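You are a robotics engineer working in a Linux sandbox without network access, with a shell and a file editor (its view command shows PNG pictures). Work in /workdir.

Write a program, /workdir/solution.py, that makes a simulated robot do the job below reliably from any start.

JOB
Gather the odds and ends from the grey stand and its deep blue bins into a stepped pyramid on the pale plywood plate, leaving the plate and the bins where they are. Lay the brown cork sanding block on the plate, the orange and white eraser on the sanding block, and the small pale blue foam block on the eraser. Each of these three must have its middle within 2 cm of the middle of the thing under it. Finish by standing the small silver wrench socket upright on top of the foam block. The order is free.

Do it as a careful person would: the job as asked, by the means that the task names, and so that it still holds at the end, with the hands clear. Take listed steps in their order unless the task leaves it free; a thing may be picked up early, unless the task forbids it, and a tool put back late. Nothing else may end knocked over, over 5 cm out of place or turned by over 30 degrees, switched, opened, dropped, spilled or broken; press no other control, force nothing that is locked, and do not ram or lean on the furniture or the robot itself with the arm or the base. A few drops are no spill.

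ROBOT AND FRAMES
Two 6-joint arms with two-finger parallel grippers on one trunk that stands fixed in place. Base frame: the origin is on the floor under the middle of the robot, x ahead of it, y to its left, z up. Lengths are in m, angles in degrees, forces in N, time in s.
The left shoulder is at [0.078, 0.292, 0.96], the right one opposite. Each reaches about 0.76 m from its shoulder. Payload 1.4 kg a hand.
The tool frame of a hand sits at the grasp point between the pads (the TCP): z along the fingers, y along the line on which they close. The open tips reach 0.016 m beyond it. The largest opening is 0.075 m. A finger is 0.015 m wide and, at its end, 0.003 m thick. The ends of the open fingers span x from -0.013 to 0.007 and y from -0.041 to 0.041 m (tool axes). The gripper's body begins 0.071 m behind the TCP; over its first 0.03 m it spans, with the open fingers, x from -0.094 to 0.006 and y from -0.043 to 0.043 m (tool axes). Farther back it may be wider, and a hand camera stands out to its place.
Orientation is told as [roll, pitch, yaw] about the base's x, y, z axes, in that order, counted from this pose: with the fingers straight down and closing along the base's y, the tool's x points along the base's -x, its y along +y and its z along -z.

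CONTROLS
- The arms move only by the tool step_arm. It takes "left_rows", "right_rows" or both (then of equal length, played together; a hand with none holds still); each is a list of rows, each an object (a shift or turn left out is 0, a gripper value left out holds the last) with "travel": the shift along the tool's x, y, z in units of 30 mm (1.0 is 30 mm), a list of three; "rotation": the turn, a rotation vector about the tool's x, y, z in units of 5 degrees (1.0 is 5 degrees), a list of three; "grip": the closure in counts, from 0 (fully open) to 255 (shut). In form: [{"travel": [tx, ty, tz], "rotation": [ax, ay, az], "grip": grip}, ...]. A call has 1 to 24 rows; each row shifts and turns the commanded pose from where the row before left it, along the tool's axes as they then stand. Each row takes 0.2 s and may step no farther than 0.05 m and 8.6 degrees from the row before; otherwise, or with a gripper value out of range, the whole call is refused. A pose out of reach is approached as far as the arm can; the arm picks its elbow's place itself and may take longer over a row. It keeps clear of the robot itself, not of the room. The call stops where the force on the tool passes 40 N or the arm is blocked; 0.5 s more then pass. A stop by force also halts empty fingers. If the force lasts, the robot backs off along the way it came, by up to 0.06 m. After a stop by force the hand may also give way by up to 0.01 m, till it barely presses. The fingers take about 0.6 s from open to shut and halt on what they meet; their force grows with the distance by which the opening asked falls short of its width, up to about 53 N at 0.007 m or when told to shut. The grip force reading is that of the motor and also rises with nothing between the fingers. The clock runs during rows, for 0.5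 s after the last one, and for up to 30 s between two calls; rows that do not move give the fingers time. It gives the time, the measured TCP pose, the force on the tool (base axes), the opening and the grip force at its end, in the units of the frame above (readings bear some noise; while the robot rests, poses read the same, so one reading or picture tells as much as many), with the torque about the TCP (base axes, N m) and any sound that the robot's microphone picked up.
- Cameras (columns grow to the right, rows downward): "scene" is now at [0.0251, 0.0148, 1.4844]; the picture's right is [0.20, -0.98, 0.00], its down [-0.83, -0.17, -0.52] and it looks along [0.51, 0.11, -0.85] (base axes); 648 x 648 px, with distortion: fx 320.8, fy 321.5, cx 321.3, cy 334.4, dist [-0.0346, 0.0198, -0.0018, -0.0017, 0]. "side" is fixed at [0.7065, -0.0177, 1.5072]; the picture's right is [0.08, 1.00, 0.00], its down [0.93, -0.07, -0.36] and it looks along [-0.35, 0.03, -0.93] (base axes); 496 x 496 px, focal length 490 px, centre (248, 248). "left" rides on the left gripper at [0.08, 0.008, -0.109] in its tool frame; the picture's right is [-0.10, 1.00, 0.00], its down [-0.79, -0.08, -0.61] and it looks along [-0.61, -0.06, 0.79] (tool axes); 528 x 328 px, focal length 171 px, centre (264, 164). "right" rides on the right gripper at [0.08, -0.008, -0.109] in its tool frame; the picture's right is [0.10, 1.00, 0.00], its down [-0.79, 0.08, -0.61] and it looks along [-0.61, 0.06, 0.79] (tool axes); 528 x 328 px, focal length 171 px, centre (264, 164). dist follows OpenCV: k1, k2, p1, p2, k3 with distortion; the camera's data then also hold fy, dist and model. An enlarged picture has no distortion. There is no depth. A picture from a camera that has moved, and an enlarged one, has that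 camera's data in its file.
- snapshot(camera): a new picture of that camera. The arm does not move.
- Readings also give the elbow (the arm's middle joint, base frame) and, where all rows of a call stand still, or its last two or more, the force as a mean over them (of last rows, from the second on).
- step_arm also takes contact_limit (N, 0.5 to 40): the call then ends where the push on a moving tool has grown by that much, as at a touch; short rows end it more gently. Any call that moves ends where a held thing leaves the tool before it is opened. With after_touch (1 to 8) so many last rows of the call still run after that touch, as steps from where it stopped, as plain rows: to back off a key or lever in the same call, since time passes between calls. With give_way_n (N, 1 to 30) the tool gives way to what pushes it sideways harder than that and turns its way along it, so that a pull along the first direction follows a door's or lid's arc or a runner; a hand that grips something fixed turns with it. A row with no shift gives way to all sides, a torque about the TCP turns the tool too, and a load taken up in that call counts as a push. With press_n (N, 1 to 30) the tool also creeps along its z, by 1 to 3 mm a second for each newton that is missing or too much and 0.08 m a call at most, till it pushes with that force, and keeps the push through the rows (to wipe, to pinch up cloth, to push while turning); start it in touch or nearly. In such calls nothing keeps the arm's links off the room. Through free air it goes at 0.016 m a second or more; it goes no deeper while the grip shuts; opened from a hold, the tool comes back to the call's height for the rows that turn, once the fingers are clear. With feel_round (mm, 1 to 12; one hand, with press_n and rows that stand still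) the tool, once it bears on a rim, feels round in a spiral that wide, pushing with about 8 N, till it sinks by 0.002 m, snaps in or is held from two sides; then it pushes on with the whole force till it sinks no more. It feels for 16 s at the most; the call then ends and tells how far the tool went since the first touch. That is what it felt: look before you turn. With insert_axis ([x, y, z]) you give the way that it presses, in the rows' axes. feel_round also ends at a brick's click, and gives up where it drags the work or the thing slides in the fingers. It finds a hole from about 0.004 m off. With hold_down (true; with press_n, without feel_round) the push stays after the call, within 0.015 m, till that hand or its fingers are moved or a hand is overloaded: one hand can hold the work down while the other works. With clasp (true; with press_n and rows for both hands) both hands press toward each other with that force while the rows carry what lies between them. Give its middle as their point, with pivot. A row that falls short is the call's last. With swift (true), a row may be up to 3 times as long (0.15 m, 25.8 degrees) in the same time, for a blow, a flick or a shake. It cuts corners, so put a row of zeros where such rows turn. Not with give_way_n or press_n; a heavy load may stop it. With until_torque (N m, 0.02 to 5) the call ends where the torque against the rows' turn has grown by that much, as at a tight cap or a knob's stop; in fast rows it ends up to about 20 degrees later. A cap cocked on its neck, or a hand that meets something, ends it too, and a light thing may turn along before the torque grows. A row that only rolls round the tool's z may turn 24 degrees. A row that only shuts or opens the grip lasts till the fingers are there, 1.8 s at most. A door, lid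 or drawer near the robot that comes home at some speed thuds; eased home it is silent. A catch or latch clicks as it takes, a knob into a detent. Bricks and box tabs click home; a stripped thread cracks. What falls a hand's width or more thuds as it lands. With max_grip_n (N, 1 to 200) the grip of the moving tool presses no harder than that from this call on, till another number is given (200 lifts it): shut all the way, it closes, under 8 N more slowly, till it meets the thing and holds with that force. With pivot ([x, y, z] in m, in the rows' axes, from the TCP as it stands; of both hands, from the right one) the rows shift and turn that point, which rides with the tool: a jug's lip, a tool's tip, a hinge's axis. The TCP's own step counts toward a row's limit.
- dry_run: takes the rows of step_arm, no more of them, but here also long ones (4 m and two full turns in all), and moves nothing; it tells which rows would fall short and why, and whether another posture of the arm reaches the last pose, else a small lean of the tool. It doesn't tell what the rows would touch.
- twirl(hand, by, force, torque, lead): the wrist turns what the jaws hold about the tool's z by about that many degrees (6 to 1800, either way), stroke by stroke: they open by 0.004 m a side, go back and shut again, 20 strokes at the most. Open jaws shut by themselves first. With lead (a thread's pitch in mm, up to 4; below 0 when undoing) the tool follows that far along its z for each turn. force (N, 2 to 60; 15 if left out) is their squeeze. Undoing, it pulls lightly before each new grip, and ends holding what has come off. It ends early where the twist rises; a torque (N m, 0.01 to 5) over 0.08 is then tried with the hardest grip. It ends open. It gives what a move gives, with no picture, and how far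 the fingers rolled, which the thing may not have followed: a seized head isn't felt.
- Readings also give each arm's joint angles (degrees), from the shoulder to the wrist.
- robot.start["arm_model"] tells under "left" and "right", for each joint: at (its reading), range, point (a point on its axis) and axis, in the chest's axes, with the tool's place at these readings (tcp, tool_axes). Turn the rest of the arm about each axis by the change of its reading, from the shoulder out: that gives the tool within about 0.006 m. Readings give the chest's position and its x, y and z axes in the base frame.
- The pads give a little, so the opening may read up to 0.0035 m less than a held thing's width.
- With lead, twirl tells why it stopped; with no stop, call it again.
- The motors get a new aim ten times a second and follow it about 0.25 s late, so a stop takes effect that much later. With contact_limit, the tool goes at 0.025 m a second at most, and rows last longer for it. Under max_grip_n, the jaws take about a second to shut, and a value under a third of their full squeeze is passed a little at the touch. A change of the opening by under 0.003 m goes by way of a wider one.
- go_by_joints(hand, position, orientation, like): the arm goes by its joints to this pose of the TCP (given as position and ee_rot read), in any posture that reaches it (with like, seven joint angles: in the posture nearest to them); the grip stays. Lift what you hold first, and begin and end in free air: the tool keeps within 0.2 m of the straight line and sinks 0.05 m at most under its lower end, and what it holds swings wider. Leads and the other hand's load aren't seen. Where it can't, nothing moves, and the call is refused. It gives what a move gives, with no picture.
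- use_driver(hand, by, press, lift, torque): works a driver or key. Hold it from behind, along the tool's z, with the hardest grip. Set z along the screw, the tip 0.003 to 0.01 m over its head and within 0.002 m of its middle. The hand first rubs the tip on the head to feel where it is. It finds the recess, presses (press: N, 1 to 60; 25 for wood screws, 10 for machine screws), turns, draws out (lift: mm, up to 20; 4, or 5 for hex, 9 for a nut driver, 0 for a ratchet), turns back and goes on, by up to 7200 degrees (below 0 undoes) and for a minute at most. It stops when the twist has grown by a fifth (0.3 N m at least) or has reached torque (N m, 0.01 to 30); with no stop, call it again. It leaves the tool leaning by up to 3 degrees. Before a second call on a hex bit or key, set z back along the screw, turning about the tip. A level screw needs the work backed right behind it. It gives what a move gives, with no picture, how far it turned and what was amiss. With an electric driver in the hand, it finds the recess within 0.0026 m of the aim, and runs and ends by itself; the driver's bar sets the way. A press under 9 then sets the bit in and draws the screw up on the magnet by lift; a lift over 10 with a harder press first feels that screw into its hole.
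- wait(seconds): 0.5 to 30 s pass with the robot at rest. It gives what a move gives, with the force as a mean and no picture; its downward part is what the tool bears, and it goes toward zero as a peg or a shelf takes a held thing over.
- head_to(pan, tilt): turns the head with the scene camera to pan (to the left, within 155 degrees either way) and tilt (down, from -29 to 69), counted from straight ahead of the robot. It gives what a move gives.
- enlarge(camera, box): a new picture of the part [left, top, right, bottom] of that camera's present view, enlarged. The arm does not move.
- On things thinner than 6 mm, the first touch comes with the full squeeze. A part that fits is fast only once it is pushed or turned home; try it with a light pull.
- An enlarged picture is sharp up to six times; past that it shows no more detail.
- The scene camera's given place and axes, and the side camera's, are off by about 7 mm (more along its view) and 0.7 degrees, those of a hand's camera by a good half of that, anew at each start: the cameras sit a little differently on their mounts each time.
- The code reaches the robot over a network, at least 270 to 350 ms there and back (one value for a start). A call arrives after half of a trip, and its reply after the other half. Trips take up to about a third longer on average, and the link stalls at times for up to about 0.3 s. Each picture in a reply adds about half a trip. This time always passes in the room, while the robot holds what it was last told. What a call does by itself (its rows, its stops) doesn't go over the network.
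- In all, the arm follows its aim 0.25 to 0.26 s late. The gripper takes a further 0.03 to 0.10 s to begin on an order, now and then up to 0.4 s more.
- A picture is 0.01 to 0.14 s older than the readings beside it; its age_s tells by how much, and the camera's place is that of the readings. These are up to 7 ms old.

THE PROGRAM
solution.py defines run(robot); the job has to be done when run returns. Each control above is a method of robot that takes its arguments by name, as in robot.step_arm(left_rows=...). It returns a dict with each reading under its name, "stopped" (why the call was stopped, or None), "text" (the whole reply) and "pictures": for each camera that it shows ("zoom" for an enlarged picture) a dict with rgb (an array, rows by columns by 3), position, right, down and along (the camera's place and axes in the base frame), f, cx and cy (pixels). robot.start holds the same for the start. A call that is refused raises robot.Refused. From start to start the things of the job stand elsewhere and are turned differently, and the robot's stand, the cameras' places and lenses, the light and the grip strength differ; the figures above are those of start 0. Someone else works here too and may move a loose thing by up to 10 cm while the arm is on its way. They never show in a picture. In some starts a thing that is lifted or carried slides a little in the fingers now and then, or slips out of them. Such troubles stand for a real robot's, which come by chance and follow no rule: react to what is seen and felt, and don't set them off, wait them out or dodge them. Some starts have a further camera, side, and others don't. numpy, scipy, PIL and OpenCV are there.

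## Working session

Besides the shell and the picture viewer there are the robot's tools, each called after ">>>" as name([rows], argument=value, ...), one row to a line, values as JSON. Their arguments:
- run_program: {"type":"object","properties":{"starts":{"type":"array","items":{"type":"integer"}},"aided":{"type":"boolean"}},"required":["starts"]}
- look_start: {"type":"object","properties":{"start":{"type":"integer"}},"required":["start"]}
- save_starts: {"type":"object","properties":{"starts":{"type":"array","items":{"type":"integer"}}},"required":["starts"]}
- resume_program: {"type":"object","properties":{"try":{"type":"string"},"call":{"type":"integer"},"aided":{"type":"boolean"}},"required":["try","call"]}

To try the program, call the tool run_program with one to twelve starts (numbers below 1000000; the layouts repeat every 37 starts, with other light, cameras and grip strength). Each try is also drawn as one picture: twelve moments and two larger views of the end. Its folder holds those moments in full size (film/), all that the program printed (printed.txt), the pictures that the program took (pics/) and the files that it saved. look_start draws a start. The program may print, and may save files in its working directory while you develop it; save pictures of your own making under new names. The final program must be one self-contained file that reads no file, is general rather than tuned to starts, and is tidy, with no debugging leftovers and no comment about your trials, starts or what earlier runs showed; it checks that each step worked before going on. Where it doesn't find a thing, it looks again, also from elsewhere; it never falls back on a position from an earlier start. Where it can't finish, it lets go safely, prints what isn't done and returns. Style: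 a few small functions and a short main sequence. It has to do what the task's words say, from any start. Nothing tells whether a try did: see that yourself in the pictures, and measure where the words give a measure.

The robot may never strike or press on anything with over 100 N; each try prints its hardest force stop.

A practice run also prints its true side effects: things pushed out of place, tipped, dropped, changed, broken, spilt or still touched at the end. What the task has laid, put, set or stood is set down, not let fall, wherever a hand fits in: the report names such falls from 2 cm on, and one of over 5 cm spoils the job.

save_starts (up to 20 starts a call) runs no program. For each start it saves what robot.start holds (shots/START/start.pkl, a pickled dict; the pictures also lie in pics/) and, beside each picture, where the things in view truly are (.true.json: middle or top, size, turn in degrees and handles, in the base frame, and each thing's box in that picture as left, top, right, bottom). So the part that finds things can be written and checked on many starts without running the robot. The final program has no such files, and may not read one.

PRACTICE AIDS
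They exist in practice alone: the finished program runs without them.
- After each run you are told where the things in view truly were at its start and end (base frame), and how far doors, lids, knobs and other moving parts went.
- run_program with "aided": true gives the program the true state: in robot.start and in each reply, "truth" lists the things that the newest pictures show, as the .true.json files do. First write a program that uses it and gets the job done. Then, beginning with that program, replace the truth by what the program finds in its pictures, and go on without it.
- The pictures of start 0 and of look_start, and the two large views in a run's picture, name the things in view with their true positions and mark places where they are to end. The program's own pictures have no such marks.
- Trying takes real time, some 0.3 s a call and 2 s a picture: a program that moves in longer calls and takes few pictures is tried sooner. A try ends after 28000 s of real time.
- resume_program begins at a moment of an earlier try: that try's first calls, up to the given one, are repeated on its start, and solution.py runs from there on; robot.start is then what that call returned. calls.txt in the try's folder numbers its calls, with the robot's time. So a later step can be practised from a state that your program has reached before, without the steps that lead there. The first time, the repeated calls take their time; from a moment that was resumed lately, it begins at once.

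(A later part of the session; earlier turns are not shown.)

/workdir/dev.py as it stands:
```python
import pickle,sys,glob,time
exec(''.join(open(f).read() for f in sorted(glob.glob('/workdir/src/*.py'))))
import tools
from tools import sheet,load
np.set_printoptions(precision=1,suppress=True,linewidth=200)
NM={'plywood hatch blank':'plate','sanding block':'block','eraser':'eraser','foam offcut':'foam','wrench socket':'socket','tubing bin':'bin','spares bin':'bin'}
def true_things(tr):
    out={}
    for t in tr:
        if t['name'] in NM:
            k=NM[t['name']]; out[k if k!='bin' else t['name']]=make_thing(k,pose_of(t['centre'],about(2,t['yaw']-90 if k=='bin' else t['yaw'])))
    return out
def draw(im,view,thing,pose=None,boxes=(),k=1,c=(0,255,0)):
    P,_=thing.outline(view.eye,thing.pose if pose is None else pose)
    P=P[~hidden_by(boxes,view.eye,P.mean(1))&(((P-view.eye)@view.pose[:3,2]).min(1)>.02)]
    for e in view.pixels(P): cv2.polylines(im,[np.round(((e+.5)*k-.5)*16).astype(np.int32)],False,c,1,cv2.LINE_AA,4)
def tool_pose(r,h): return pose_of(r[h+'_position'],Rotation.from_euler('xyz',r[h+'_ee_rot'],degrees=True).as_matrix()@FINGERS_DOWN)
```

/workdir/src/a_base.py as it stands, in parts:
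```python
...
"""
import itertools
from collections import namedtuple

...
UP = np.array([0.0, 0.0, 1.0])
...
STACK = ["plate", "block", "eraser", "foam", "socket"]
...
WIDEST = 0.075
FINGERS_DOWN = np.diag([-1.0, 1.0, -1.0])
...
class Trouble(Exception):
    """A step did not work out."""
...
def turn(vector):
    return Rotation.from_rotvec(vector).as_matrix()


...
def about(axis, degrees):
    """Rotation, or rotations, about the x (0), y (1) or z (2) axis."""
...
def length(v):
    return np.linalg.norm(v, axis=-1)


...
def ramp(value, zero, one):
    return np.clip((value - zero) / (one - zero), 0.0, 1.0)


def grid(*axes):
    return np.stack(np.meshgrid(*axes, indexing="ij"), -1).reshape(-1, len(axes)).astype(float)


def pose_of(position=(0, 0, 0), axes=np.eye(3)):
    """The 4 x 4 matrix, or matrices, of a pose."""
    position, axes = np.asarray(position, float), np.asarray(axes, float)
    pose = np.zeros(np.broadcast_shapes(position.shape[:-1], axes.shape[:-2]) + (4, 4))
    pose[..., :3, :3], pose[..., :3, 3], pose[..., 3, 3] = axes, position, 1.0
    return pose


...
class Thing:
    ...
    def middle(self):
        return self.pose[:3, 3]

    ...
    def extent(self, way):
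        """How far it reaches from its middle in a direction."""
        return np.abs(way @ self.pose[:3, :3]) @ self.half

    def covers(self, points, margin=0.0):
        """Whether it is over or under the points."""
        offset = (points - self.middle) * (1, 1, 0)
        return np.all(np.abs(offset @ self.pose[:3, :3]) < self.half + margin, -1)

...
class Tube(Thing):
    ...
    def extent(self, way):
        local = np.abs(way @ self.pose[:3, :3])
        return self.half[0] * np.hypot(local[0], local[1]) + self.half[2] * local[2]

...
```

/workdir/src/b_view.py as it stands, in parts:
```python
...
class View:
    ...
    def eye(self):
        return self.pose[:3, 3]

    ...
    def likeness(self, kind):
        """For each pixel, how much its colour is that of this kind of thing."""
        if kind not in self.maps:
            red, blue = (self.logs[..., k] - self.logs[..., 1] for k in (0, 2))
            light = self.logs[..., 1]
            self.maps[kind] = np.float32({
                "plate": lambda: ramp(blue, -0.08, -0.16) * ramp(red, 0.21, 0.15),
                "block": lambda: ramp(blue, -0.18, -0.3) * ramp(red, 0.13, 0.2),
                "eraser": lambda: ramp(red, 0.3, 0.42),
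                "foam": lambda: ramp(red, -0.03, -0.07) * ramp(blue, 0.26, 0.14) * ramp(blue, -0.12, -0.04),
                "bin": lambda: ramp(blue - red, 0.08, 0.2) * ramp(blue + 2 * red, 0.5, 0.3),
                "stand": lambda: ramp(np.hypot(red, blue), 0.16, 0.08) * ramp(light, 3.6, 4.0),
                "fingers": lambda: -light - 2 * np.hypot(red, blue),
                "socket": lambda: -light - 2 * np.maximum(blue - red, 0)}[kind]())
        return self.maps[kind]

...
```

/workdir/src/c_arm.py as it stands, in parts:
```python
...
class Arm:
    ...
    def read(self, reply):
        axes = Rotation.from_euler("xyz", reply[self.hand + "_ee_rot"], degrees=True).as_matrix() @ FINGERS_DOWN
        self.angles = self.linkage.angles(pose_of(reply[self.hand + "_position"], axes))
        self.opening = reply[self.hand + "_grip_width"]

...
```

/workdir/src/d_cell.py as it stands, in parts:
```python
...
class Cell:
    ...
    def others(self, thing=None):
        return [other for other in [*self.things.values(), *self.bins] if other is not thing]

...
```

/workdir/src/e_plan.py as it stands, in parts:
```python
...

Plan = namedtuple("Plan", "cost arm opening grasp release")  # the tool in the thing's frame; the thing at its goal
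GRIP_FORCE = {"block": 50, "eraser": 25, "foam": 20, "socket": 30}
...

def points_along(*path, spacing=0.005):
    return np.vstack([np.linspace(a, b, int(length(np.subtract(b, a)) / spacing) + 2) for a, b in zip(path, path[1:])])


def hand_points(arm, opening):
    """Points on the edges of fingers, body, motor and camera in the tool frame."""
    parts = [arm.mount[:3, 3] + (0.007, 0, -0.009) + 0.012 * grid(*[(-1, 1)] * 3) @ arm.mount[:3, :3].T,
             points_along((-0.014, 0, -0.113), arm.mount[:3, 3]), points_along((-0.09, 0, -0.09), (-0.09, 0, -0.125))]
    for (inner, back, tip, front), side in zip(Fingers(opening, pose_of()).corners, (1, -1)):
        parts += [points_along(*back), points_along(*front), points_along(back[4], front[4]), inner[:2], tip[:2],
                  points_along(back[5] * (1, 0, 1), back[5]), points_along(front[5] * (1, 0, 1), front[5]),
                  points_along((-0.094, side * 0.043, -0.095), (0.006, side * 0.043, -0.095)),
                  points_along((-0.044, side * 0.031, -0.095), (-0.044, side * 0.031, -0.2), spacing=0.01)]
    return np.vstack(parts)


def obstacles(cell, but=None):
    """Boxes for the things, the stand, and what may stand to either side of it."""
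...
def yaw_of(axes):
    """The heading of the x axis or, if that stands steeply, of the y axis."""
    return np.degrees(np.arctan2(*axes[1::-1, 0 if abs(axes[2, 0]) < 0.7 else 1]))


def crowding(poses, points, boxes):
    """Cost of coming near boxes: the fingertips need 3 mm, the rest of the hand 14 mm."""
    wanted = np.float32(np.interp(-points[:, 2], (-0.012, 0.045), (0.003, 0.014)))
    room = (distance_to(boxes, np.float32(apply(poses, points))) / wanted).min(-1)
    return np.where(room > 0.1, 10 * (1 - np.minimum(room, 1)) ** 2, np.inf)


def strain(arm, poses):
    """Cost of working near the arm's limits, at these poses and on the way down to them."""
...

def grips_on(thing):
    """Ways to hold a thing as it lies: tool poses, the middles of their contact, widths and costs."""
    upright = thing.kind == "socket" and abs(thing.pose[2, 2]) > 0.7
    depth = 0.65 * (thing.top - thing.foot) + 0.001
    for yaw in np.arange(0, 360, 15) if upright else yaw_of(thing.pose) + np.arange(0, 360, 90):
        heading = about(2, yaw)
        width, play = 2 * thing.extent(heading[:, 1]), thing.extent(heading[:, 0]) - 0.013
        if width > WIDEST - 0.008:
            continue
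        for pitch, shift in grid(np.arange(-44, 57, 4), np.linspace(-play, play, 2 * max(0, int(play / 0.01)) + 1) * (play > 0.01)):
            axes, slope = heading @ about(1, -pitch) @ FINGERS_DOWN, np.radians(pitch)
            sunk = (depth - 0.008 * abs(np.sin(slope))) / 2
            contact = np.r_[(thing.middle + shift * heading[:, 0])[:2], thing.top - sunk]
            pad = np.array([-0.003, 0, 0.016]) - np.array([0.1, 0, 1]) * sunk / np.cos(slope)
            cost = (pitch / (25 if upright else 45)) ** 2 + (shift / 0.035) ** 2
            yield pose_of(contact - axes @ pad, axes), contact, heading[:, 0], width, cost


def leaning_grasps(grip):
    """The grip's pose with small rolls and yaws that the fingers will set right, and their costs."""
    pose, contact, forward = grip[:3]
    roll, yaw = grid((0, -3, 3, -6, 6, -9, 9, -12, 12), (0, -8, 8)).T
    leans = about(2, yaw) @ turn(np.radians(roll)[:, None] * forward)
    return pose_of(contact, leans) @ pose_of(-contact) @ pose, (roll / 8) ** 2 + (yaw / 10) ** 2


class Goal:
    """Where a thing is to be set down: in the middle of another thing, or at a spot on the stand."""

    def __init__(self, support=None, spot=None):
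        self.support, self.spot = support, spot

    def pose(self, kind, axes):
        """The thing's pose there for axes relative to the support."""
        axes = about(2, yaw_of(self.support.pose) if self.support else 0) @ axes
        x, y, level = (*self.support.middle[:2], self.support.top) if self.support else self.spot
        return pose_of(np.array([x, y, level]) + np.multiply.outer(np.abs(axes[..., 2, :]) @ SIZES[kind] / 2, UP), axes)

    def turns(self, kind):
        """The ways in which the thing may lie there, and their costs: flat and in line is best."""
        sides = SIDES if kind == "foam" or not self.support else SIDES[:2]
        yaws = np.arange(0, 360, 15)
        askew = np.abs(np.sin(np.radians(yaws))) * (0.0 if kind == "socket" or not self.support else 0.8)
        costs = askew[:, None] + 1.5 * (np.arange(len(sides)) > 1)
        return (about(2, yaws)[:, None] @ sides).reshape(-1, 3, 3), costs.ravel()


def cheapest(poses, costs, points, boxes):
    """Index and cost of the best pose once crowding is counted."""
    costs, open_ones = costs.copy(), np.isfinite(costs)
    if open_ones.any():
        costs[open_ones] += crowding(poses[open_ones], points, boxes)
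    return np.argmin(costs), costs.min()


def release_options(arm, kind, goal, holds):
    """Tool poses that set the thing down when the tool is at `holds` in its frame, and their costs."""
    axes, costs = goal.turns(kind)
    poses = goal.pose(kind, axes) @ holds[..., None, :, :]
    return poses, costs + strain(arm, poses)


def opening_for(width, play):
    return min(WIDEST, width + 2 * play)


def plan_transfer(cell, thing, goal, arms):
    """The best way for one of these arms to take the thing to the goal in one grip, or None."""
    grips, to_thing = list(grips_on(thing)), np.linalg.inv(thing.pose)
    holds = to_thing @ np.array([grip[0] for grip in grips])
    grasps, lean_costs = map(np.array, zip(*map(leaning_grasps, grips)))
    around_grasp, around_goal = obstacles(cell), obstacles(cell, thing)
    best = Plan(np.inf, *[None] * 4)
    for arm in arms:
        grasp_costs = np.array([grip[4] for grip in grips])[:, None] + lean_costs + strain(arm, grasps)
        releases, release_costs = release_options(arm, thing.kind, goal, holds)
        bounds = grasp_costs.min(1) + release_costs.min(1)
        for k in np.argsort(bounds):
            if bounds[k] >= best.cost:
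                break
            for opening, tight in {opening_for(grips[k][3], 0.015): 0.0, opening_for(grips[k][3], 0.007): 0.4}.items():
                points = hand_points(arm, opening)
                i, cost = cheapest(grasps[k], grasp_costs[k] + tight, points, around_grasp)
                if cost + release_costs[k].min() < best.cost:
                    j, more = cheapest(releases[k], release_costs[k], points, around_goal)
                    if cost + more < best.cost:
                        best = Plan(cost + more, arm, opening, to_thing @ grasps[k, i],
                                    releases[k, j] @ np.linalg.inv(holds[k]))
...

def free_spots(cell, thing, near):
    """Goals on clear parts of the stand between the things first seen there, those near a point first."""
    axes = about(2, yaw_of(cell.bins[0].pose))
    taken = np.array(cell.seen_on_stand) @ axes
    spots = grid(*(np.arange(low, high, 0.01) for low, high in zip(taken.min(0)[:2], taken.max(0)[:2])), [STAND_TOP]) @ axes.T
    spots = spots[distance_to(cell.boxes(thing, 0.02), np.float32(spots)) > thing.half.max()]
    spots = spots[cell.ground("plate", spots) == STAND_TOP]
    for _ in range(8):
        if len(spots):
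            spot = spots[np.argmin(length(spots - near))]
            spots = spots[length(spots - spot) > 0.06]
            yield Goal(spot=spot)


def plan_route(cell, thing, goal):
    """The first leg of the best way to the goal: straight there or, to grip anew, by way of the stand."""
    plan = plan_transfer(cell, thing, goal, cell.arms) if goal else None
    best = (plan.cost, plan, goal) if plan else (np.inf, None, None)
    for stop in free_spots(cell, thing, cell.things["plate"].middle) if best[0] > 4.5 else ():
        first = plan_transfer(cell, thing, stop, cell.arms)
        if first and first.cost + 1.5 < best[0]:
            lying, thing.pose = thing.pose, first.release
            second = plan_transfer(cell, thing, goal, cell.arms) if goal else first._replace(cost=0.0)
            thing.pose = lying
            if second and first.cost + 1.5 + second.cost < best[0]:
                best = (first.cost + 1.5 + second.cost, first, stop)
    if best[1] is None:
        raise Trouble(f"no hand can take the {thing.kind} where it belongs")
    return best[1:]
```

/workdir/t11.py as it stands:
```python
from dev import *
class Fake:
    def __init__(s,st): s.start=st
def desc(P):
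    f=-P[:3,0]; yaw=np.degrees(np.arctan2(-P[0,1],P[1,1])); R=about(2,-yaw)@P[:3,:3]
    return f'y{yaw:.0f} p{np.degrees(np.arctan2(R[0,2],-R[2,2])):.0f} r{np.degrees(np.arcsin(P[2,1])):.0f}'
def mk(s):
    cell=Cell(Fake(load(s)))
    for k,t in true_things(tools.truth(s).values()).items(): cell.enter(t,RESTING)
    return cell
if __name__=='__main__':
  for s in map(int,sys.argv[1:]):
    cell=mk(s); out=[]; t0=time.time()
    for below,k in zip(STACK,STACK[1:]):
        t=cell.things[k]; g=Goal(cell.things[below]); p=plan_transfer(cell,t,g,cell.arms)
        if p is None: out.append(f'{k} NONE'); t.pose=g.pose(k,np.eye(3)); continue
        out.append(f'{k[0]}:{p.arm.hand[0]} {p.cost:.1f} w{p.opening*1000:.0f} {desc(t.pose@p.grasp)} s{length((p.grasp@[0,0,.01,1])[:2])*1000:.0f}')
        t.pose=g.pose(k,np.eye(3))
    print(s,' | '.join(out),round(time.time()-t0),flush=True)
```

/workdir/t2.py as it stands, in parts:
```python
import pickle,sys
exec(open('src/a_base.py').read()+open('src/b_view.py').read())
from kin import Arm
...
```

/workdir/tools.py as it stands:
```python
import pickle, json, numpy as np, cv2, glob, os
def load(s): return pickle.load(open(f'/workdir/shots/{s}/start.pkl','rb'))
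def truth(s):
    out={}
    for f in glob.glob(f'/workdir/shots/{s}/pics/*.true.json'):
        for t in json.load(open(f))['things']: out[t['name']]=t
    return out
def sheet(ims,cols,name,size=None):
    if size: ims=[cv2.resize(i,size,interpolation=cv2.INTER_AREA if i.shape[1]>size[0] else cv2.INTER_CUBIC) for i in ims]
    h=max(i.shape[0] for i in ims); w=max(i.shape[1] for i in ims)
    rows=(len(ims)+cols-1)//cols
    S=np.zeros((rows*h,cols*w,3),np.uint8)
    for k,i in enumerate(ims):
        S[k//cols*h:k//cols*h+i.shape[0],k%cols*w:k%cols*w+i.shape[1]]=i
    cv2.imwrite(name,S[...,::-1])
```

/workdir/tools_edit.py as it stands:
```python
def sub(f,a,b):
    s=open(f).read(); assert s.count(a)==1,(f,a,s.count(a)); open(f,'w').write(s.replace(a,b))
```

View /tmp/a.png

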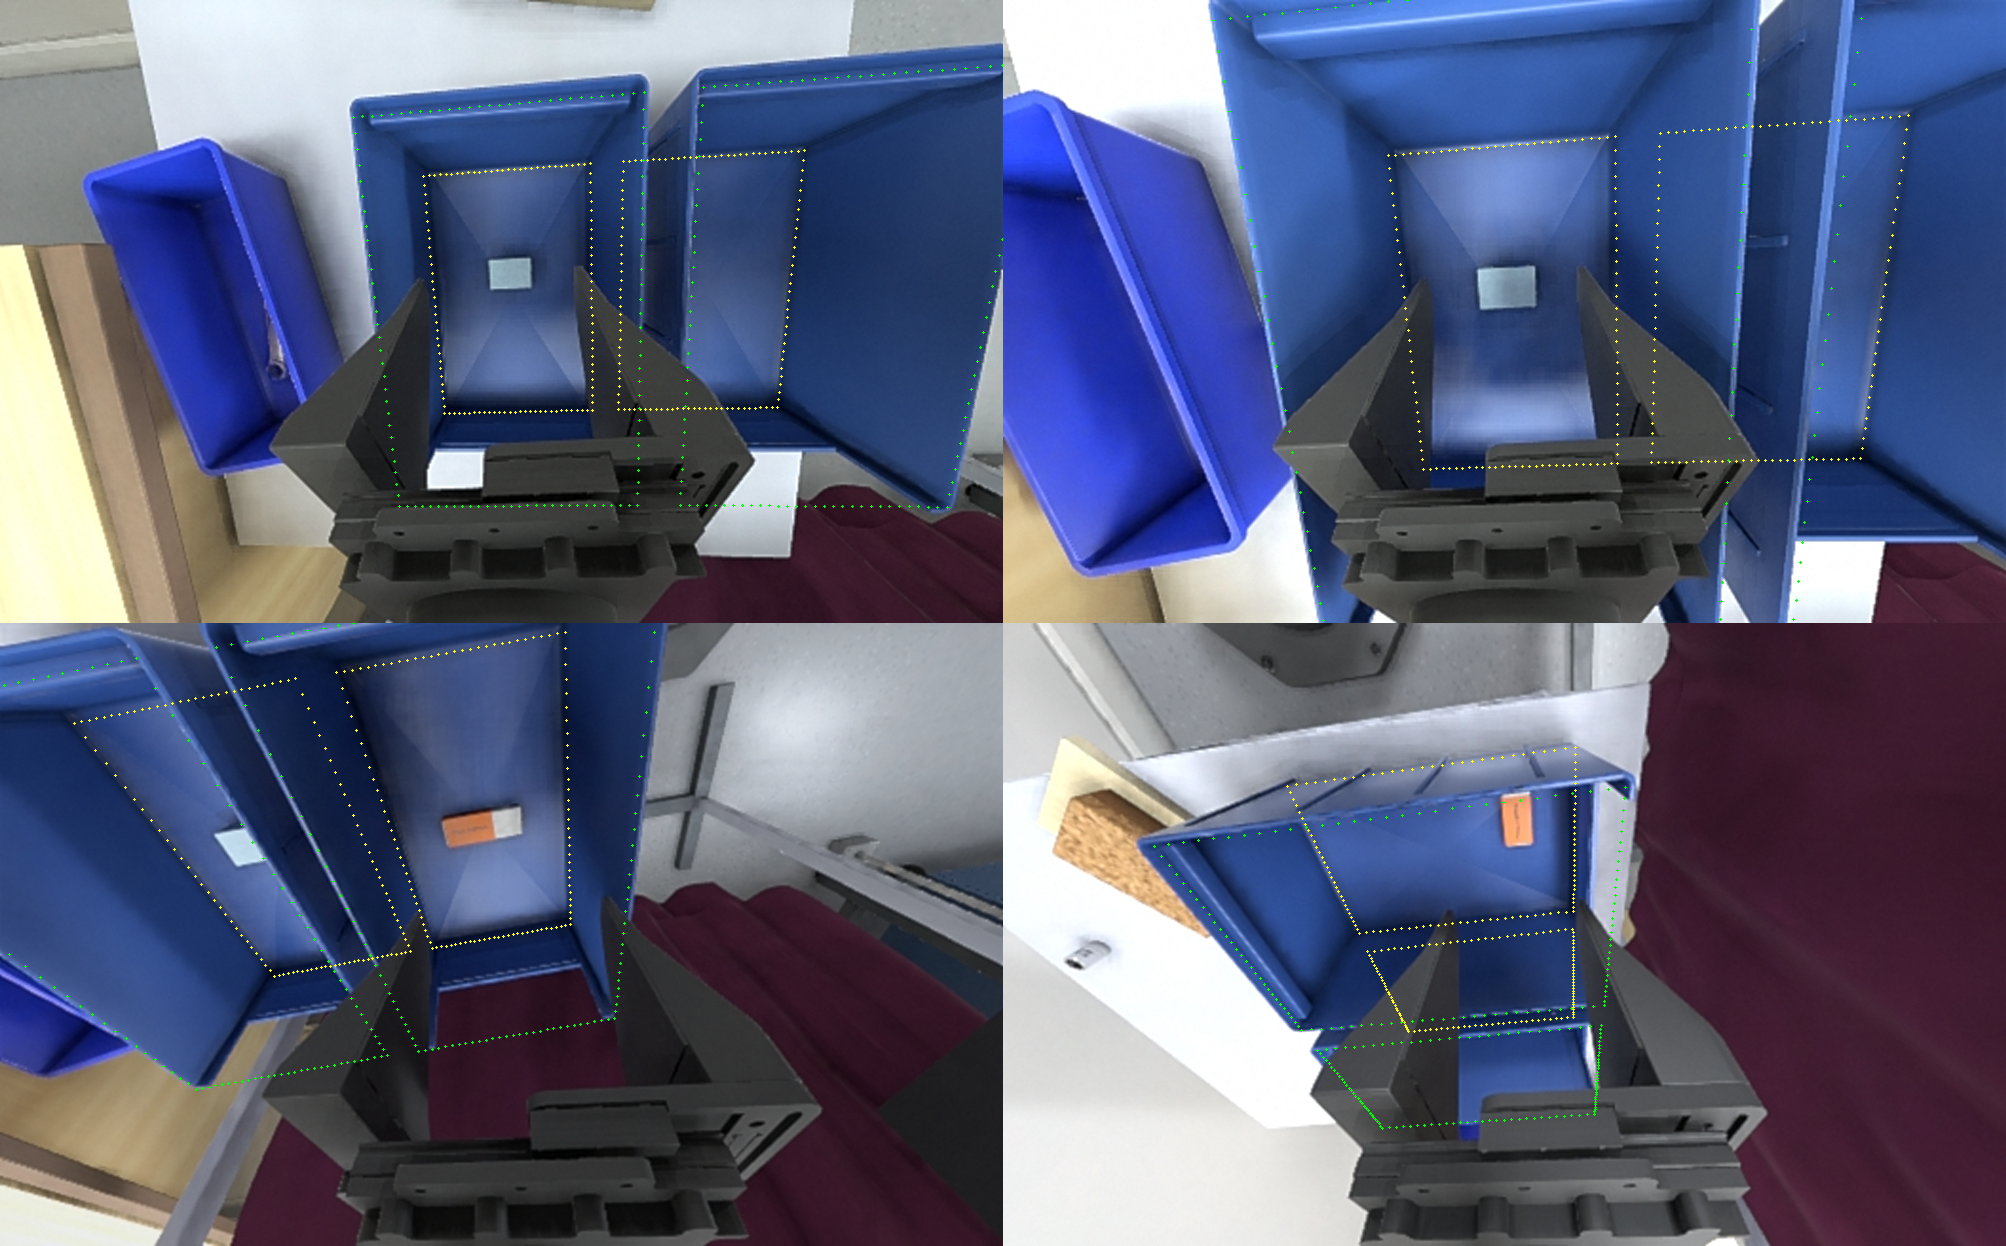

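```bash
cd /workdir && cp -r src src_v1 && python - <<'E'
from tools_edit import sub
sub('src/b_view.py','"eraser": lambda: ramp(red, 0.3, 0.42),','"eraser": lambda: ramp(red, 0.26, 0.38) * ramp(blue, 0.15, -0.05),')
s=open('src/e_plan.py').read()
a=s.index('def grips_on'); b=s.index('class Goal')
s=s[:a]+'''def grips_on(thing):
    """Ways to hold a thing squarely as it lies."""
    upright = thing.kind == "socket" and abs(thing.pose[2, 2]) > 0.7
    for yaw in np.arange(0, 360, 15) if upright else yaw_of(thing.pose) + np.arange(0, 360, 90):
        heading = about(2, yaw)
        width, play = 2 * thing.extent(heading[:, 1]), thing.extent(heading[:, 0]) - 0.011
        shifts = np.linspace(-play, play, 2 * int(play / 0.0095) + 1) if play > 0.0095 else [0.0]
        for pitch, shift in grid(np.arange(-44, 57, 4), shifts) if width < WIDEST - 0.008 else ():
            axes, slope = heading @ about(1, -pitch) @ FINGERS_DOWN, np.radians(pitch)
            sunk = (grip_depth(thing) - 0.008 * abs(np.sin(slope))) / 2
            contact = np.r_[(thing.middle + shift * heading[:, 0])[:2], thing.top - sunk]
            pad = np.array([-0.003, 0, 0.016]) - np.array([0.1, 0, 1]) * sunk / np.cos(slope)
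            cost = (pitch / (25 if upright else 45)) ** 2 + (shift / 0.035) ** 2
            yield Grip(pose_of(contact - axes @ pad, axes), contact, heading[:, 0], width, cost)


def grip_depth(thing):
    return 0.65 * (thing.top - thing.foot) + 0.001


def leaning_grasps(thing, grip, opening):
    """The grip rolled, turned or made shallower, as beside a wall; the closing fingers square the thing."""
    roll, yaw, lift = grid(np.arange(-21, 22, 3), (-32, -24, -16, -8, -4, 0, 4, 8, 16, 24, 32), (0, 0.005)).T
    slant, depth = np.abs(np.sin(np.radians(roll))) / 2, grip_depth(thing)
    lift += np.maximum(0, opening * slant - (thing.top - thing.foot - depth - 0.001))
    bite = depth - lift - grip.width * slant
    leans = about(2, yaw) @ turn(np.radians(roll)[:, None] * grip.forward)
    poses = pose_of(grip.contact + lift[:, None] * UP, leans) @ pose_of(-grip.contact) @ grip.pose
    costs = (roll / 10) ** 2 + (yaw / 13) ** 2 + 100 * lift + 4 * ramp(bite, 0.007, 0.003) ** 2
    return poses[bite > 0.003], costs[bite > 0.003]


def openings_for(width):
    """How far the fingers may open round a thing, and the cost of leaving it little room."""
    return {min(WIDEST, width + 2 * play): cost for play, cost in ((0.0045, 1.0), (0.007, 0.4), (0.015, 0.0))}


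'''+s[b:]
a=s.index('def cheapest'); b=s.index('def free_spots')
s=s[:a]+'''def cheapest(poses, costs, points, boxes):
    """Cost and index of the best pose once crowding is counted."""
    best, order = (np.inf, 0), np.argsort(costs)
    for batch in np.split(order, (8, 32, 96)):
        batch = batch[costs[batch] < best[0]]
        if len(batch):
            best = min(best, *zip(costs[batch] + crowding(poses[batch], points, boxes), batch))
    return best


def release_options(arm, kind, goal, holds):
    """Tool poses that set the thing down when the tool is at `holds` in its frame, and their costs."""
    axes, costs = goal.turns(kind)
    poses = goal.pose(kind, axes) @ holds[..., None, :, :]
    return poses, costs + strain(arm, poses)


class Planner:
    """Finds how one of these arms can take a thing, as it now lies, to a goal in one grip."""

    def __init__(self, cell, thing, arms):
        self.thing, self.arms, self.grips = thing, arms, list(grips_on(thing))
        self.to_thing = np.linalg.inv(thing.pose)
        self.holds = self.to_thing @ np.array([grip.pose for grip in self.grips])
        self.around_grasp, self.around_goal = obstacles(cell), obstacles(cell, thing)
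        self.grasps = {}

    def grasp(self, arm, k, opening):
        """Cost and pose of the best way to get the fingers round the thing for a grip."""
        if (arm, k, opening) not in self.grasps:
            poses, costs = leaning_grasps(self.thing, self.grips[k], opening)
            cost, index = cheapest(poses, costs + strain(arm, poses), hand_points(arm, opening), self.around_grasp)
            self.grasps[arm, k, opening] = cost, self.to_thing @ poses[index]
        return self.grasps[arm, k, opening]

    def plan(self, goal):
        best, options = Plan(np.inf, *[None] * 4), []
        for arm in self.arms:
            releases, costs = release_options(arm, self.thing.kind, goal, self.holds)
            options += [(grip.cost + tight + costs[k], arm, k, opening, releases[k])
                        for k, grip in enumerate(self.grips) for opening, tight in openings_for(grip.width).items()]
        for costs, arm, k, opening, releases in sorted(options, key=lambda option: option[0].min()):
            if costs.min() >= best.cost:
                break
            cost, grasp = self.grasp(arm, k, opening)
            if cost + costs.min() < best.cost:
                cost, index = cheapest(releases, cost + costs, hand_points(arm, opening), self.around_goal)
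                if cost < best.cost:
                    best = Plan(cost, arm, opening, grasp, releases[index] @ np.linalg.inv(self.holds[k]))
        return best


'''+s[b:]
a=s.index('def plan_route')
s=s[:a]+'''def plan_route(cell, thing, goal):
    """The first leg of the best way to the goal: straight there or, to grip anew, by way of the stand."""
    planner, cost, route = Planner(cell, thing, cell.arms), np.inf, None
    if goal:
        route = planner.plan(goal), goal
        cost = route[0].cost
    for stop in free_spots(cell, thing, cell.things["plate"].middle) if cost > 4.5 else ():
        first = planner.plan(stop)
        if first.cost + 1.5 < cost:
            lying, thing.pose = thing.pose, first.release
            total = first.cost + 1.5 + (Planner(cell, thing, cell.arms).plan(goal).cost if goal else 0.0)
            thing.pose = lying
            if total < cost:
                cost, route = total, (first, stop)
    if cost == np.inf:
        raise Trouble(f"no hand can take the {thing.kind} where it belongs")
    return route
'''
s=s.replace('''Plan = namedtuple(''','''Grip = namedtuple("Grip", "pose contact forward width cost")
Plan = namedtuple(''')
s=s.replace(''', spacing=0.01)]''',''')]''').replace('''def points_along(*path, spacing=0.005):
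    return np.vstack([np.linspace(a, b, int(length(np.subtract(b, a)) / spacing) + 2)''','''def points_along(*path):
    return np.vstack([np.linspace(a, b, int(length(np.subtract(b, a)) / 0.005) + 2)''')
s=s.replace('def hand_points','@functools.lru_cache(maxsize=32)\ndef hand_points')
open('src/e_plan.py','w').write(s)
sub('src/a_base.py','import itertools\n','import functools\nimport itertools\n')
E
cat > t14.py <<'E'
from dev import *
from t11 import mk,desc
for s in map(int,sys.argv[1:]):
    cell=mk(s); out=[]; t0=time.time(); cell.seen_on_stand=[t.middle for t in cell.others()]
    for below,k in zip(STACK,STACK[1:]):
        t=cell.things[k]; g=Goal(cell.things[below])
        try: p,g2=plan_route(cell,t,g)
        except Trouble: out.append(f'{k} NONE'); t.pose=g.pose(k,np.eye(3)); continue
        out.append(f'{k[0]}:{p.arm.hand[0]} {p.cost:.1f} w{p.opening*1000:.0f} {desc(t.pose@p.grasp)} s{length((p.grasp@[0,0,.01,1])[:2])*1000:.0f}'+('' if g2 is g else ' VIA'))
        t.pose=g.pose(k,np.eye(3))
    print(s,' | '.join(out),round(time.time()-t0),flush=True)
E
export OMP_NUM_THREADS=1; (timeout 500 python t14.py 0 3 7 > /tmp/o1 &  timeout 500 python t14.py 25 4 11 > /tmp/o2; wait); cat /tmp/o1 /tmp/o2
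```

```text
0 b:r 1.2 w75 y-0 p44 r3 s11 | e:l 3.0 w75 y-90 p32 r0 s5 | f:l 3.4 w65 y90 p-28 r0 s3 | s:r 0.0 w48 y-0 p4 r0 s4 6
3 b:l 0.9 w75 y-0 p40 r0 s0 | e:l 1.9 w75 y-90 p0 r0 s3 | f:l 0.4 w65 y90 p-8 r0 s4 | s:r 0.0 w48 y0 p0 r0 s4 5
7 b:r 0.3 w75 y-45 p0 r0 s4 | e:r 1.7 w75 y45 p4 r0 s4 | f:r 10.2 w44 y49 p8 r-9 s4 | s:r 0.1 w48 y30 p0 r0 s4 9
25 b:r 0.5 w75 y-45 p20 r0 s3 | e:r 5.2 w52 y-45 p4 r0 s24 | foam NONE | s:r 0.0 w48 y-0 p0 r0 s4 11
4 b:l 2.0 w75 y-0 p52 r0 s20 | e:l 1.8 w75 y-90 p0 r0 s3 VIA | f:l 1.1 w65 y-90 p24 r0 s3 | s:r 0.0 w48 y0 p4 r0 s4 8
11 b:r 5.4 w75 y8 p45 r12 s22 | e:l 2.3 w75 y-90 p32 r0 s5 | f:l 2.3 w49 y-86 p28 r6 s3 | s:r 0.1 w48 y-15 p4 r0 s4 6
```

```bash
cd /workdir && cat > t15.py <<'E'
from dev import *
from t11 import mk,desc
rng=np.random.default_rng(int(sys.argv[1]))
for s in map(int,sys.argv[2:]):
    cell=mk(s); cell.seen_on_stand=[t.middle for t in cell.others()]
    for k in('eraser','foam'):
        t=cell.things[k]; b=next(b for b in cell.bins if b.covers(t.middle)); P=t.pose.copy(); out=[]
        for n in range(4):
            while 1:
                a=rng.uniform(0,6.283); d=rng.uniform(.05,.1); t.pose=pose_of(P[:3,3]+d*np.array([np.cos(a),np.sin(a),0]),P[:3,:3])
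                l=(t.middle-b.middle)@b.pose[:3,:3]
                if abs(l[1])+t.extent(b.pose[:3,1])<.069 and abs(l[0]-.002)+t.extent(b.pose[:3,0])<.108: break
            t0=time.time(); p=Planner(cell,t,cell.arms).plan(next(free_spots(cell,t,cell.things['plate'].middle)))
            out.append(f'({l[0]*1000:.0f},{-l[1]*1000:.0f}) '+(f'{p.arm.hand[0]} {p.cost:.1f} w{p.opening*1000:.0f} {desc(t.pose@p.grasp)}' if p.arm else 'NONE')+f' {time.time()-t0:.0f}s')
        t.pose=P; print(s,k[0],' | '.join(out),flush=True)
E
export OMP_NUM_THREADS=1; (timeout 570 python t15.py 1 0 2 4 6 8 10 12 > /tmp/o1 &  timeout 570 python t15.py 2 1 3 5 7 9 11 25 > /tmp/o2; wait); cat /tmp/o1 /tmp/o2
```

```text
0 e (66,-27) l 11.3 w36 y-0 p24 r0 3s | (-62,33) r 6.9 w36 y164 p-12 r3 4s | (-77,2) l 5.4 w71 y90 p-40 r0 5s | (69,-24) l 11.4 w36 y-0 p24 r0 4s
0 f (32,47) NONE 2s | (40,18) l 1.7 w49 y-90 p24 r9 1s | (-84,0) l 1.8 w49 y-90 p48 r0 2s | (-7,-51) NONE 2s
2 e (-82,-36) NONE 3s | (84,32) r 26.0 w71 y58 p52 r-6 1s | (50,19) NONE 2s | (50,-8) r 14.1 w71 y90 p48 r0 2s
2 f (-75,33) l 5.8 w44 y-82 p49 r12 1s | (60,18) l 5.5 w49 y74 p44 r-9 1s | (40,43) l 8.8 w44 y-74 p45 r15 1s | (-47,-43) NONE 1s
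4 e (-53,-33) NONE 3s | (-60,7) l 4.1 w75 y-86 p40 r3 3s | (-46,26) l 13.6 w71 y106 p-40 r-6 3s | (-52,27) l 13.1 w71 y106 p-40 r-6 2s
4 f (27,-47) NONE 1s | (-75,-21) l 2.8 w49 y-94 p44 r-9 1s | (11,-40) NONE 1s | (51,-6) l 7.2 w49 y-82 p-40 r3 1s
6 e (-62,25) l 13.2 w71 y106 p-40 r-3 5s | (54,-2) l 2.2 w52 y-0 p8 r0 4s | (88,-4) l 2.7 w71 y-90 p-8 r-3 5s | (-53,-18) l 1.4 w36 y-0 p-4 r-3 4s
6 f (30,-51) l 0.2 w55 y-0 p-4 r0 0s | (-83,-37) l 7.5 w34 y-0 p-0 r-18 4s | (-88,-10) l 0.9 w49 y90 p-8 r3 1s | (18,46) NONE 2s
8 e (64,-14) l 1.5 w52 y0 p0 r6 3s | (73,-30) l 1.6 w36 y-4 p-4 r6 3s | (-85,22) l 12.9 w71 y-74 p52 r6 5s | (-70,-28) l 3.3 w31 y4 p-4 r-9 6s
8 f (35,13) l 1.2 w49 y-94 p-16 r3 1s | (65,-25) l 1.9 w55 y0 p4 r6 2s | (69,-26) l 1.8 w39 y-0 p4 r3 2s | (44,27) l 2.9 w49 y-94 p-16 r12 2s
10 e (91,10) l 5.8 w71 y86 p40 r-6 3s | (95,30) NONE 2s | (-68,4) l 4.0 w75 y-90 p36 r3 3s | (-72,-1) l 3.0 w75 y-90 p40 r0 3s
10 f (72,24) l 2.7 w49 y86 p33 r-12 1s | (-85,47) NONE 1s | (33,-51) l 6.1 w55 y-0 p4 r3 2s | (24,43) l 9.7 w44 y90 p4 r-18 1s
12 e (-78,21) l 11.5 w71 y-74 p48 r6 5s | (-61,13) l 6.8 w71 y98 p-24 r-3 5s | (-70,-36) l 3.1 w31 y-0 p0 r-9 5s | (56,-9) l 1.0 w52 y-0 p0 r0 1s
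12 f (52,27) l 3.0 w44 y86 p20 r-12 2s | (-39,47) NONE 2s | (26,50) NONE 2s | (43,-4) l 0.5 w65 y90 p12 r3 0s
1 e (65,-5) l 3.3 w71 y90 p32 r3 2s | (-50,21) l 13.9 w71 y98 p-40 r-6 3s | (49,20) l 12.3 w71 y-98 p-40 r6 2s | (82,-13) l 7.2 w71 y94 p32 r6 2s
1 f (17,-46) NONE 1s | (42,-43) NONE 1s | (68,-40) NONE 2s | (14,43) l 8.9 w44 y-82 p25 r18 1s
3 e (90,28) l 16.3 w71 y-106 p-40 r6 5s | (-66,36) NONE 5s | (-63,-24) l 2.6 w36 y4 p-8 r-6 5s | (-70,-22) l 4.2 w36 y4 p-8 r-9 5s
3 f (13,-50) l 0.5 w55 y-0 p-4 r0 1s | (32,28) l 3.0 w44 y90 p4 r-12 3s | (-54,-44) l 1.1 w39 y-0 p-4 r-3 2s | (-92,-29) l 4.7 w44 y86 p-24 r9 2s
5 e (48,-22) l 14.6 w71 y-82 p-40 r-6 2s | (48,36) NONE 2s | (-51,14) l 7.8 w71 y98 p-40 r-3 2s | (-69,35) NONE 2s
5 f (-88,19) l 2.0 w49 y94 p-20 r-6 1s | (-31,51) NONE 1s | (-78,-14) l 1.5 w49 y86 p-20 r3 1s | (11,40) l 7.8 w44 y-94 p-13 r18 2s
7 e (55,-30) r 1.4 w52 y-53 p-8 r6 2s | (98,5) r 3.5 w71 y45 p40 r-3 2s | (-68,7) r 3.4 w71 y45 p-0 r-3 6s | (-49,24) r 1.1 w52 y131 p-4 r3 3s
7 f (48,-13) r 7.6 w44 y41 p28 r-3 1s | (16,51) r 4.2 w55 y131 p-8 r-12 1s | (6,50) r 3.7 w55 y127 p-8 r-12 1s | (39,4) r 4.5 w65 y41 p48 r0 1s
9 e (-84,21) l 14.6 w71 y98 p-32 r-6 3s | (-60,-14) l 2.6 w36 y-0 p-0 r-3 3s | (73,-16) l 2.5 w36 y-0 p-4 r6 3s | (69,27) l 15.3 w71 y-106 p-40 r6 3s
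9 f (62,37) l 5.7 w44 y82 p29 r-15 1s | (-62,-48) l 3.7 w39 y-0 p4 r-6 2s | (30,-5) l 2.4 w44 y90 p4 r-6 2s | (31,28) l 3.0 w49 y90 p4 r-15 2s
11 e (53,6) r 5.4 w75 y86 p48 r-3 1s | (59,33) r 20.7 w75 y58 p56 r-6 1s | (95,19) l 7.7 w52 y-16 p48 r-6 1s | (58,-3) l 6.2 w71 y-90 p-40 r0 1s
11 f (39,28) l 3.8 w49 y-82 p45 r12 1s | (-85,32) l 6.5 w44 y-82 p53 r12 1s | (50,-12) l 5.7 w44 y-86 p40 r0 1s | (66,-9) l 9.1 w49 y-86 p40 r3 1s
25 e (59,26) r 2.3 w36 y135 p-8 r-9 3s | (-60,12) r 4.5 w36 y135 p-4 r3 6s | (68,34) r 3.1 w36 y143 p-12 r-9 3s | (71,7) r 3.7 w71 y41 p44 r-3 3s
25 f (42,22) r 5.3 w49 y41 p48 r-6 1s | (-65,32) r 8.8 w49 y61 p-4 r-18 2s | (34,-14) r 9.8 w49 y41 p36 r0 1s | (-84,49) NONE 2s
```

```bash
cd /workdir && cat > t15.py <<'E'
from dev import *
from t11 import mk,desc
rng=np.random.default_rng(int(sys.argv[1]))
def best_grasp(cell,t):
    P=Planner(cell,t,cell.arms); best=(np.inf,None,None,None)
    for c,k,w in sorted((g.cost+tight,k,w) for k,g in enumerate(P.grips) for w,tight in openings_for(g.width).items()):
        if c>=best[0]: break
        for arm in cell.arms:
            x,G=P.grasp(arm,k,w)
            if c+x<best[0]: best=(c+x,arm,w,G)
    return best
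if __name__=='__main__':
  for s in map(int,sys.argv[2:]):
    cell=mk(s); cell.seen_on_stand=[t.middle for t in cell.others()]
    for k in('eraser','foam'):
        t=cell.things[k]; b=next(b for b in cell.bins if b.covers(t.middle)); P=t.pose.copy(); out=[]
        for n in range(4):
            while 1:
                a=rng.uniform(0,6.283); d=rng.uniform(.05,.1); t.pose=pose_of(P[:3,3]+d*np.array([np.cos(a),np.sin(a),0]),P[:3,:3])
                l=(t.middle-b.middle)@b.pose[:3,:3]
                if abs(l[1])+t.extent(b.pose[:3,1])<.069 and abs(l[0]-.002)+t.extent(b.pose[:3,0])<.108: break
            c,arm,w,G=best_grasp(cell,t)
            out.append(f'({l[0]*1000:.0f},{-l[1]*1000:.0f}) '+(f'{arm.hand[0]} {c:.1f} w{w*1000:.0f} {desc(t.pose@G)}' if arm else 'NONE'))
        t.pose=P; print(s,k[0],(b.middle[:2]*100).round(),' | '.join(out),flush=True)
E
export OMP_NUM_THREADS=1; (timeout 570 python t15.py 1 0 2 4 6 8 10 12 > /tmp/o1 &  timeout 570 python t15.py 2 1 3 5 7 9 11 25 > /tmp/o2; wait); cat /tmp/o1 /tmp/o2
```

```text
0 e [39. 15.] (66,-27) l 1.0 w36 y-0 p-4 r3 | (-62,33) r 5.3 w36 y164 p-12 r3 | (-77,2) r 3.1 w75 y90 p4 r0 | (69,-24) l 1.3 w36 y-4 p-4 r3
0 f [56. 15.] (32,47) NONE | (40,18) l 1.4 w49 y-90 p0 r9 | (-84,0) l 0.6 w65 y90 p-16 r0 | (-7,-51) l 0.5 w55 y-0 p-4 r-6
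2 e [42. 15.] (-82,-36) l 8.4 w31 y8 p-17 r-15 | (84,32) r 19.2 w71 y58 p52 r-6 | (50,19) l 10.2 w71 y-98 p-40 r6 | (50,-8) l 2.8 w52 y-0 p0 r0
2 f [59. 15.] (-75,33) l 4.5 w44 y94 p-17 r-15 | (60,18) l 1.4 w49 y-90 p4 r9 | (40,43) l 8.4 w44 y-74 p45 r15 | (-47,-43) l 4.6 w55 y-0 p4 r-12
4 e [34. 25.] (-53,-33) l 0.7 w36 y-0 p-4 r0 | (-60,7) l 3.6 w71 y90 p-0 r-3 | (-46,26) l 12.0 w71 y106 p-40 r-6 | (-52,27) l 11.5 w71 y106 p-40 r-6
4 f [51. 25.] (27,-47) l 0.0 w55 y-0 p-4 r0 | (-75,-21) l 1.7 w49 y90 p0 r9 | (11,-40) l 0.0 w55 y-0 p-4 r0 | (51,-6) l 0.6 w65 y90 p4 r3
6 e [39. 21.] (-62,25) l 11.7 w71 y106 p-40 r-3 | (54,-2) l 1.6 w52 y-0 p4 r0 | (88,-4) l 2.4 w71 y-90 p-8 r-3 | (-53,-18) l 0.9 w36 y-0 p-0 r-3
6 f [56. 21.] (30,-51) l 0.0 w55 y-0 p-4 r0 | (-83,-37) l 7.2 w34 y-0 p-0 r-18 | (-88,-10) l 0.7 w49 y90 p-8 r3 | (18,46) NONE
8 e [39. 26.] (64,-14) l 1.3 w52 y0 p0 r6 | (73,-30) l 1.4 w36 y-4 p-4 r6 | (-85,22) l 11.3 w71 y-74 p52 r6 | (-70,-28) l 3.1 w31 y4 p-4 r-9
8 f [56. 26.] (35,13) l 0.9 w49 y90 p0 r-3 | (65,-25) l 1.2 w55 y0 p4 r6 | (69,-26) l 1.1 w39 y-0 p4 r3 | (44,27) l 2.7 w49 y-94 p-16 r12
10 e [44. 33.] (91,10) l 5.0 w71 y82 p52 r-3 | (95,30) NONE | (-68,4) l 2.3 w71 y90 p-0 r-3 | (-72,-1) l 2.2 w71 y90 p0 r0
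10 f [61. 33.] (72,24) l 2.7 w49 y86 p33 r-12 | (-85,47) NONE | (33,-51) l 5.4 w55 y-0 p4 r3 | (24,43) l 7.8 w44 y-98 p-21 r18
12 e [39. 24.] (-78,21) l 9.8 w71 y-74 p52 r6 | (-61,13) l 5.9 w71 y98 p-40 r-3 | (-70,-36) l 3.0 w31 y-0 p0 r-9 | (56,-9) l 0.9 w52 y-0 p0 r0
12 f [56. 24.] (52,27) l 2.9 w49 y-98 p-24 r12 | (-39,47) NONE | (26,50) NONE | (43,-4) l 0.4 w65 y90 p4 r3
1 e [44. 23.] (65,-5) l 2.4 w75 y-90 p-0 r-3 | (-50,21) l 12.4 w71 y98 p-40 r-6 | (49,20) l 10.8 w71 y-98 p-40 r6 | (82,-13) l 4.7 w31 y-0 p-0 r9
1 f [61. 23.] (17,-46) l 2.3 w55 y-0 p4 r-3 | (42,-43) l 2.1 w55 y-0 p4 r-3 | (68,-40) l 2.7 w39 y-0 p8 r0 | (14,43) l 8.3 w44 y-82 p25 r18
3 e [39. 26.] (90,28) l 13.1 w71 y-106 p-40 r6 | (-66,36) NONE | (-63,-24) l 2.5 w36 y4 p-8 r-6 | (-70,-22) l 4.1 w36 y4 p-8 r-9
3 f [56. 26.] (13,-50) l 0.5 w55 y-0 p-4 r0 | (32,28) l 3.0 w49 y-98 p-20 r12 | (-54,-44) l 1.1 w39 y-0 p-4 r-3 | (-92,-29) l 4.6 w44 y86 p-24 r9
5 e [39. 26.] (48,-22) l 0.4 w52 y-0 p-4 r0 | (48,36) NONE | (-51,14) l 6.0 w71 y98 p-40 r-3 | (-69,35) NONE
5 f [56. 26.] (-88,19) l 1.5 w49 y90 p-4 r-9 | (-31,51) NONE | (-78,-14) l 1.0 w49 y90 p0 r6 | (11,40) l 6.3 w44 y-94 p-13 r18
7 e [49. -6.] (55,-30) r 1.4 w52 y-53 p-8 r6 | (98,5) r 3.5 w71 y45 p40 r-3 | (-68,7) r 3.3 w71 y45 p-0 r-3 | (-49,24) r 1.1 w52 y131 p-4 r3
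7 f [ 61. -18.] (48,-13) r 7.5 w44 y41 p28 r-3 | (16,51) r 4.2 w55 y131 p-8 r-12 | (6,50) r 3.6 w55 y127 p-8 r-12 | (39,4) r 4.4 w65 y41 p48 r0
9 e [44. 30.] (-84,21) l 10.1 w71 y-74 p52 r6 | (-60,-14) l 2.6 w36 y-0 p-0 r-3 | (73,-16) l 2.4 w36 y-0 p-4 r6 | (69,27) l 11.9 w71 y-106 p-40 r6
9 f [61. 30.] (62,37) l 5.5 w44 y-106 p-37 r12 | (-62,-48) l 3.7 w39 y-0 p4 r-6 | (30,-5) l 2.4 w44 y90 p4 r-6 | (31,28) l 3.0 w49 y90 p4 r-15
11 e [44. 15.] (53,6) l 3.1 w71 y-90 p0 r3 | (59,33) l 14.9 w36 y-32 p36 r9 | (95,19) l 3.7 w52 y-8 p28 r-9 | (58,-3) l 2.8 w71 y90 p8 r3
11 f [61. 15.] (39,28) l 3.1 w49 y-86 p17 r15 | (-85,32) l 4.7 w49 y98 p-29 r-15 | (50,-12) l 4.5 w44 y90 p-0 r-3 | (66,-9) l 3.2 w44 y-90 p24 r3
25 e [50. -5.] (59,26) r 2.3 w36 y135 p-8 r-9 | (-60,12) r 4.5 w36 y135 p-4 r3 | (68,34) r 3.1 w36 y143 p-12 r-9 | (71,7) r 3.6 w71 y41 p44 r-3
25 f [ 62. -17.] (42,22) r 4.7 w49 y41 p52 r-6 | (-65,32) r 5.0 w44 y45 p4 r-15 | (34,-14) r 8.0 w49 y41 p36 r0 | (-84,49) NONE
```

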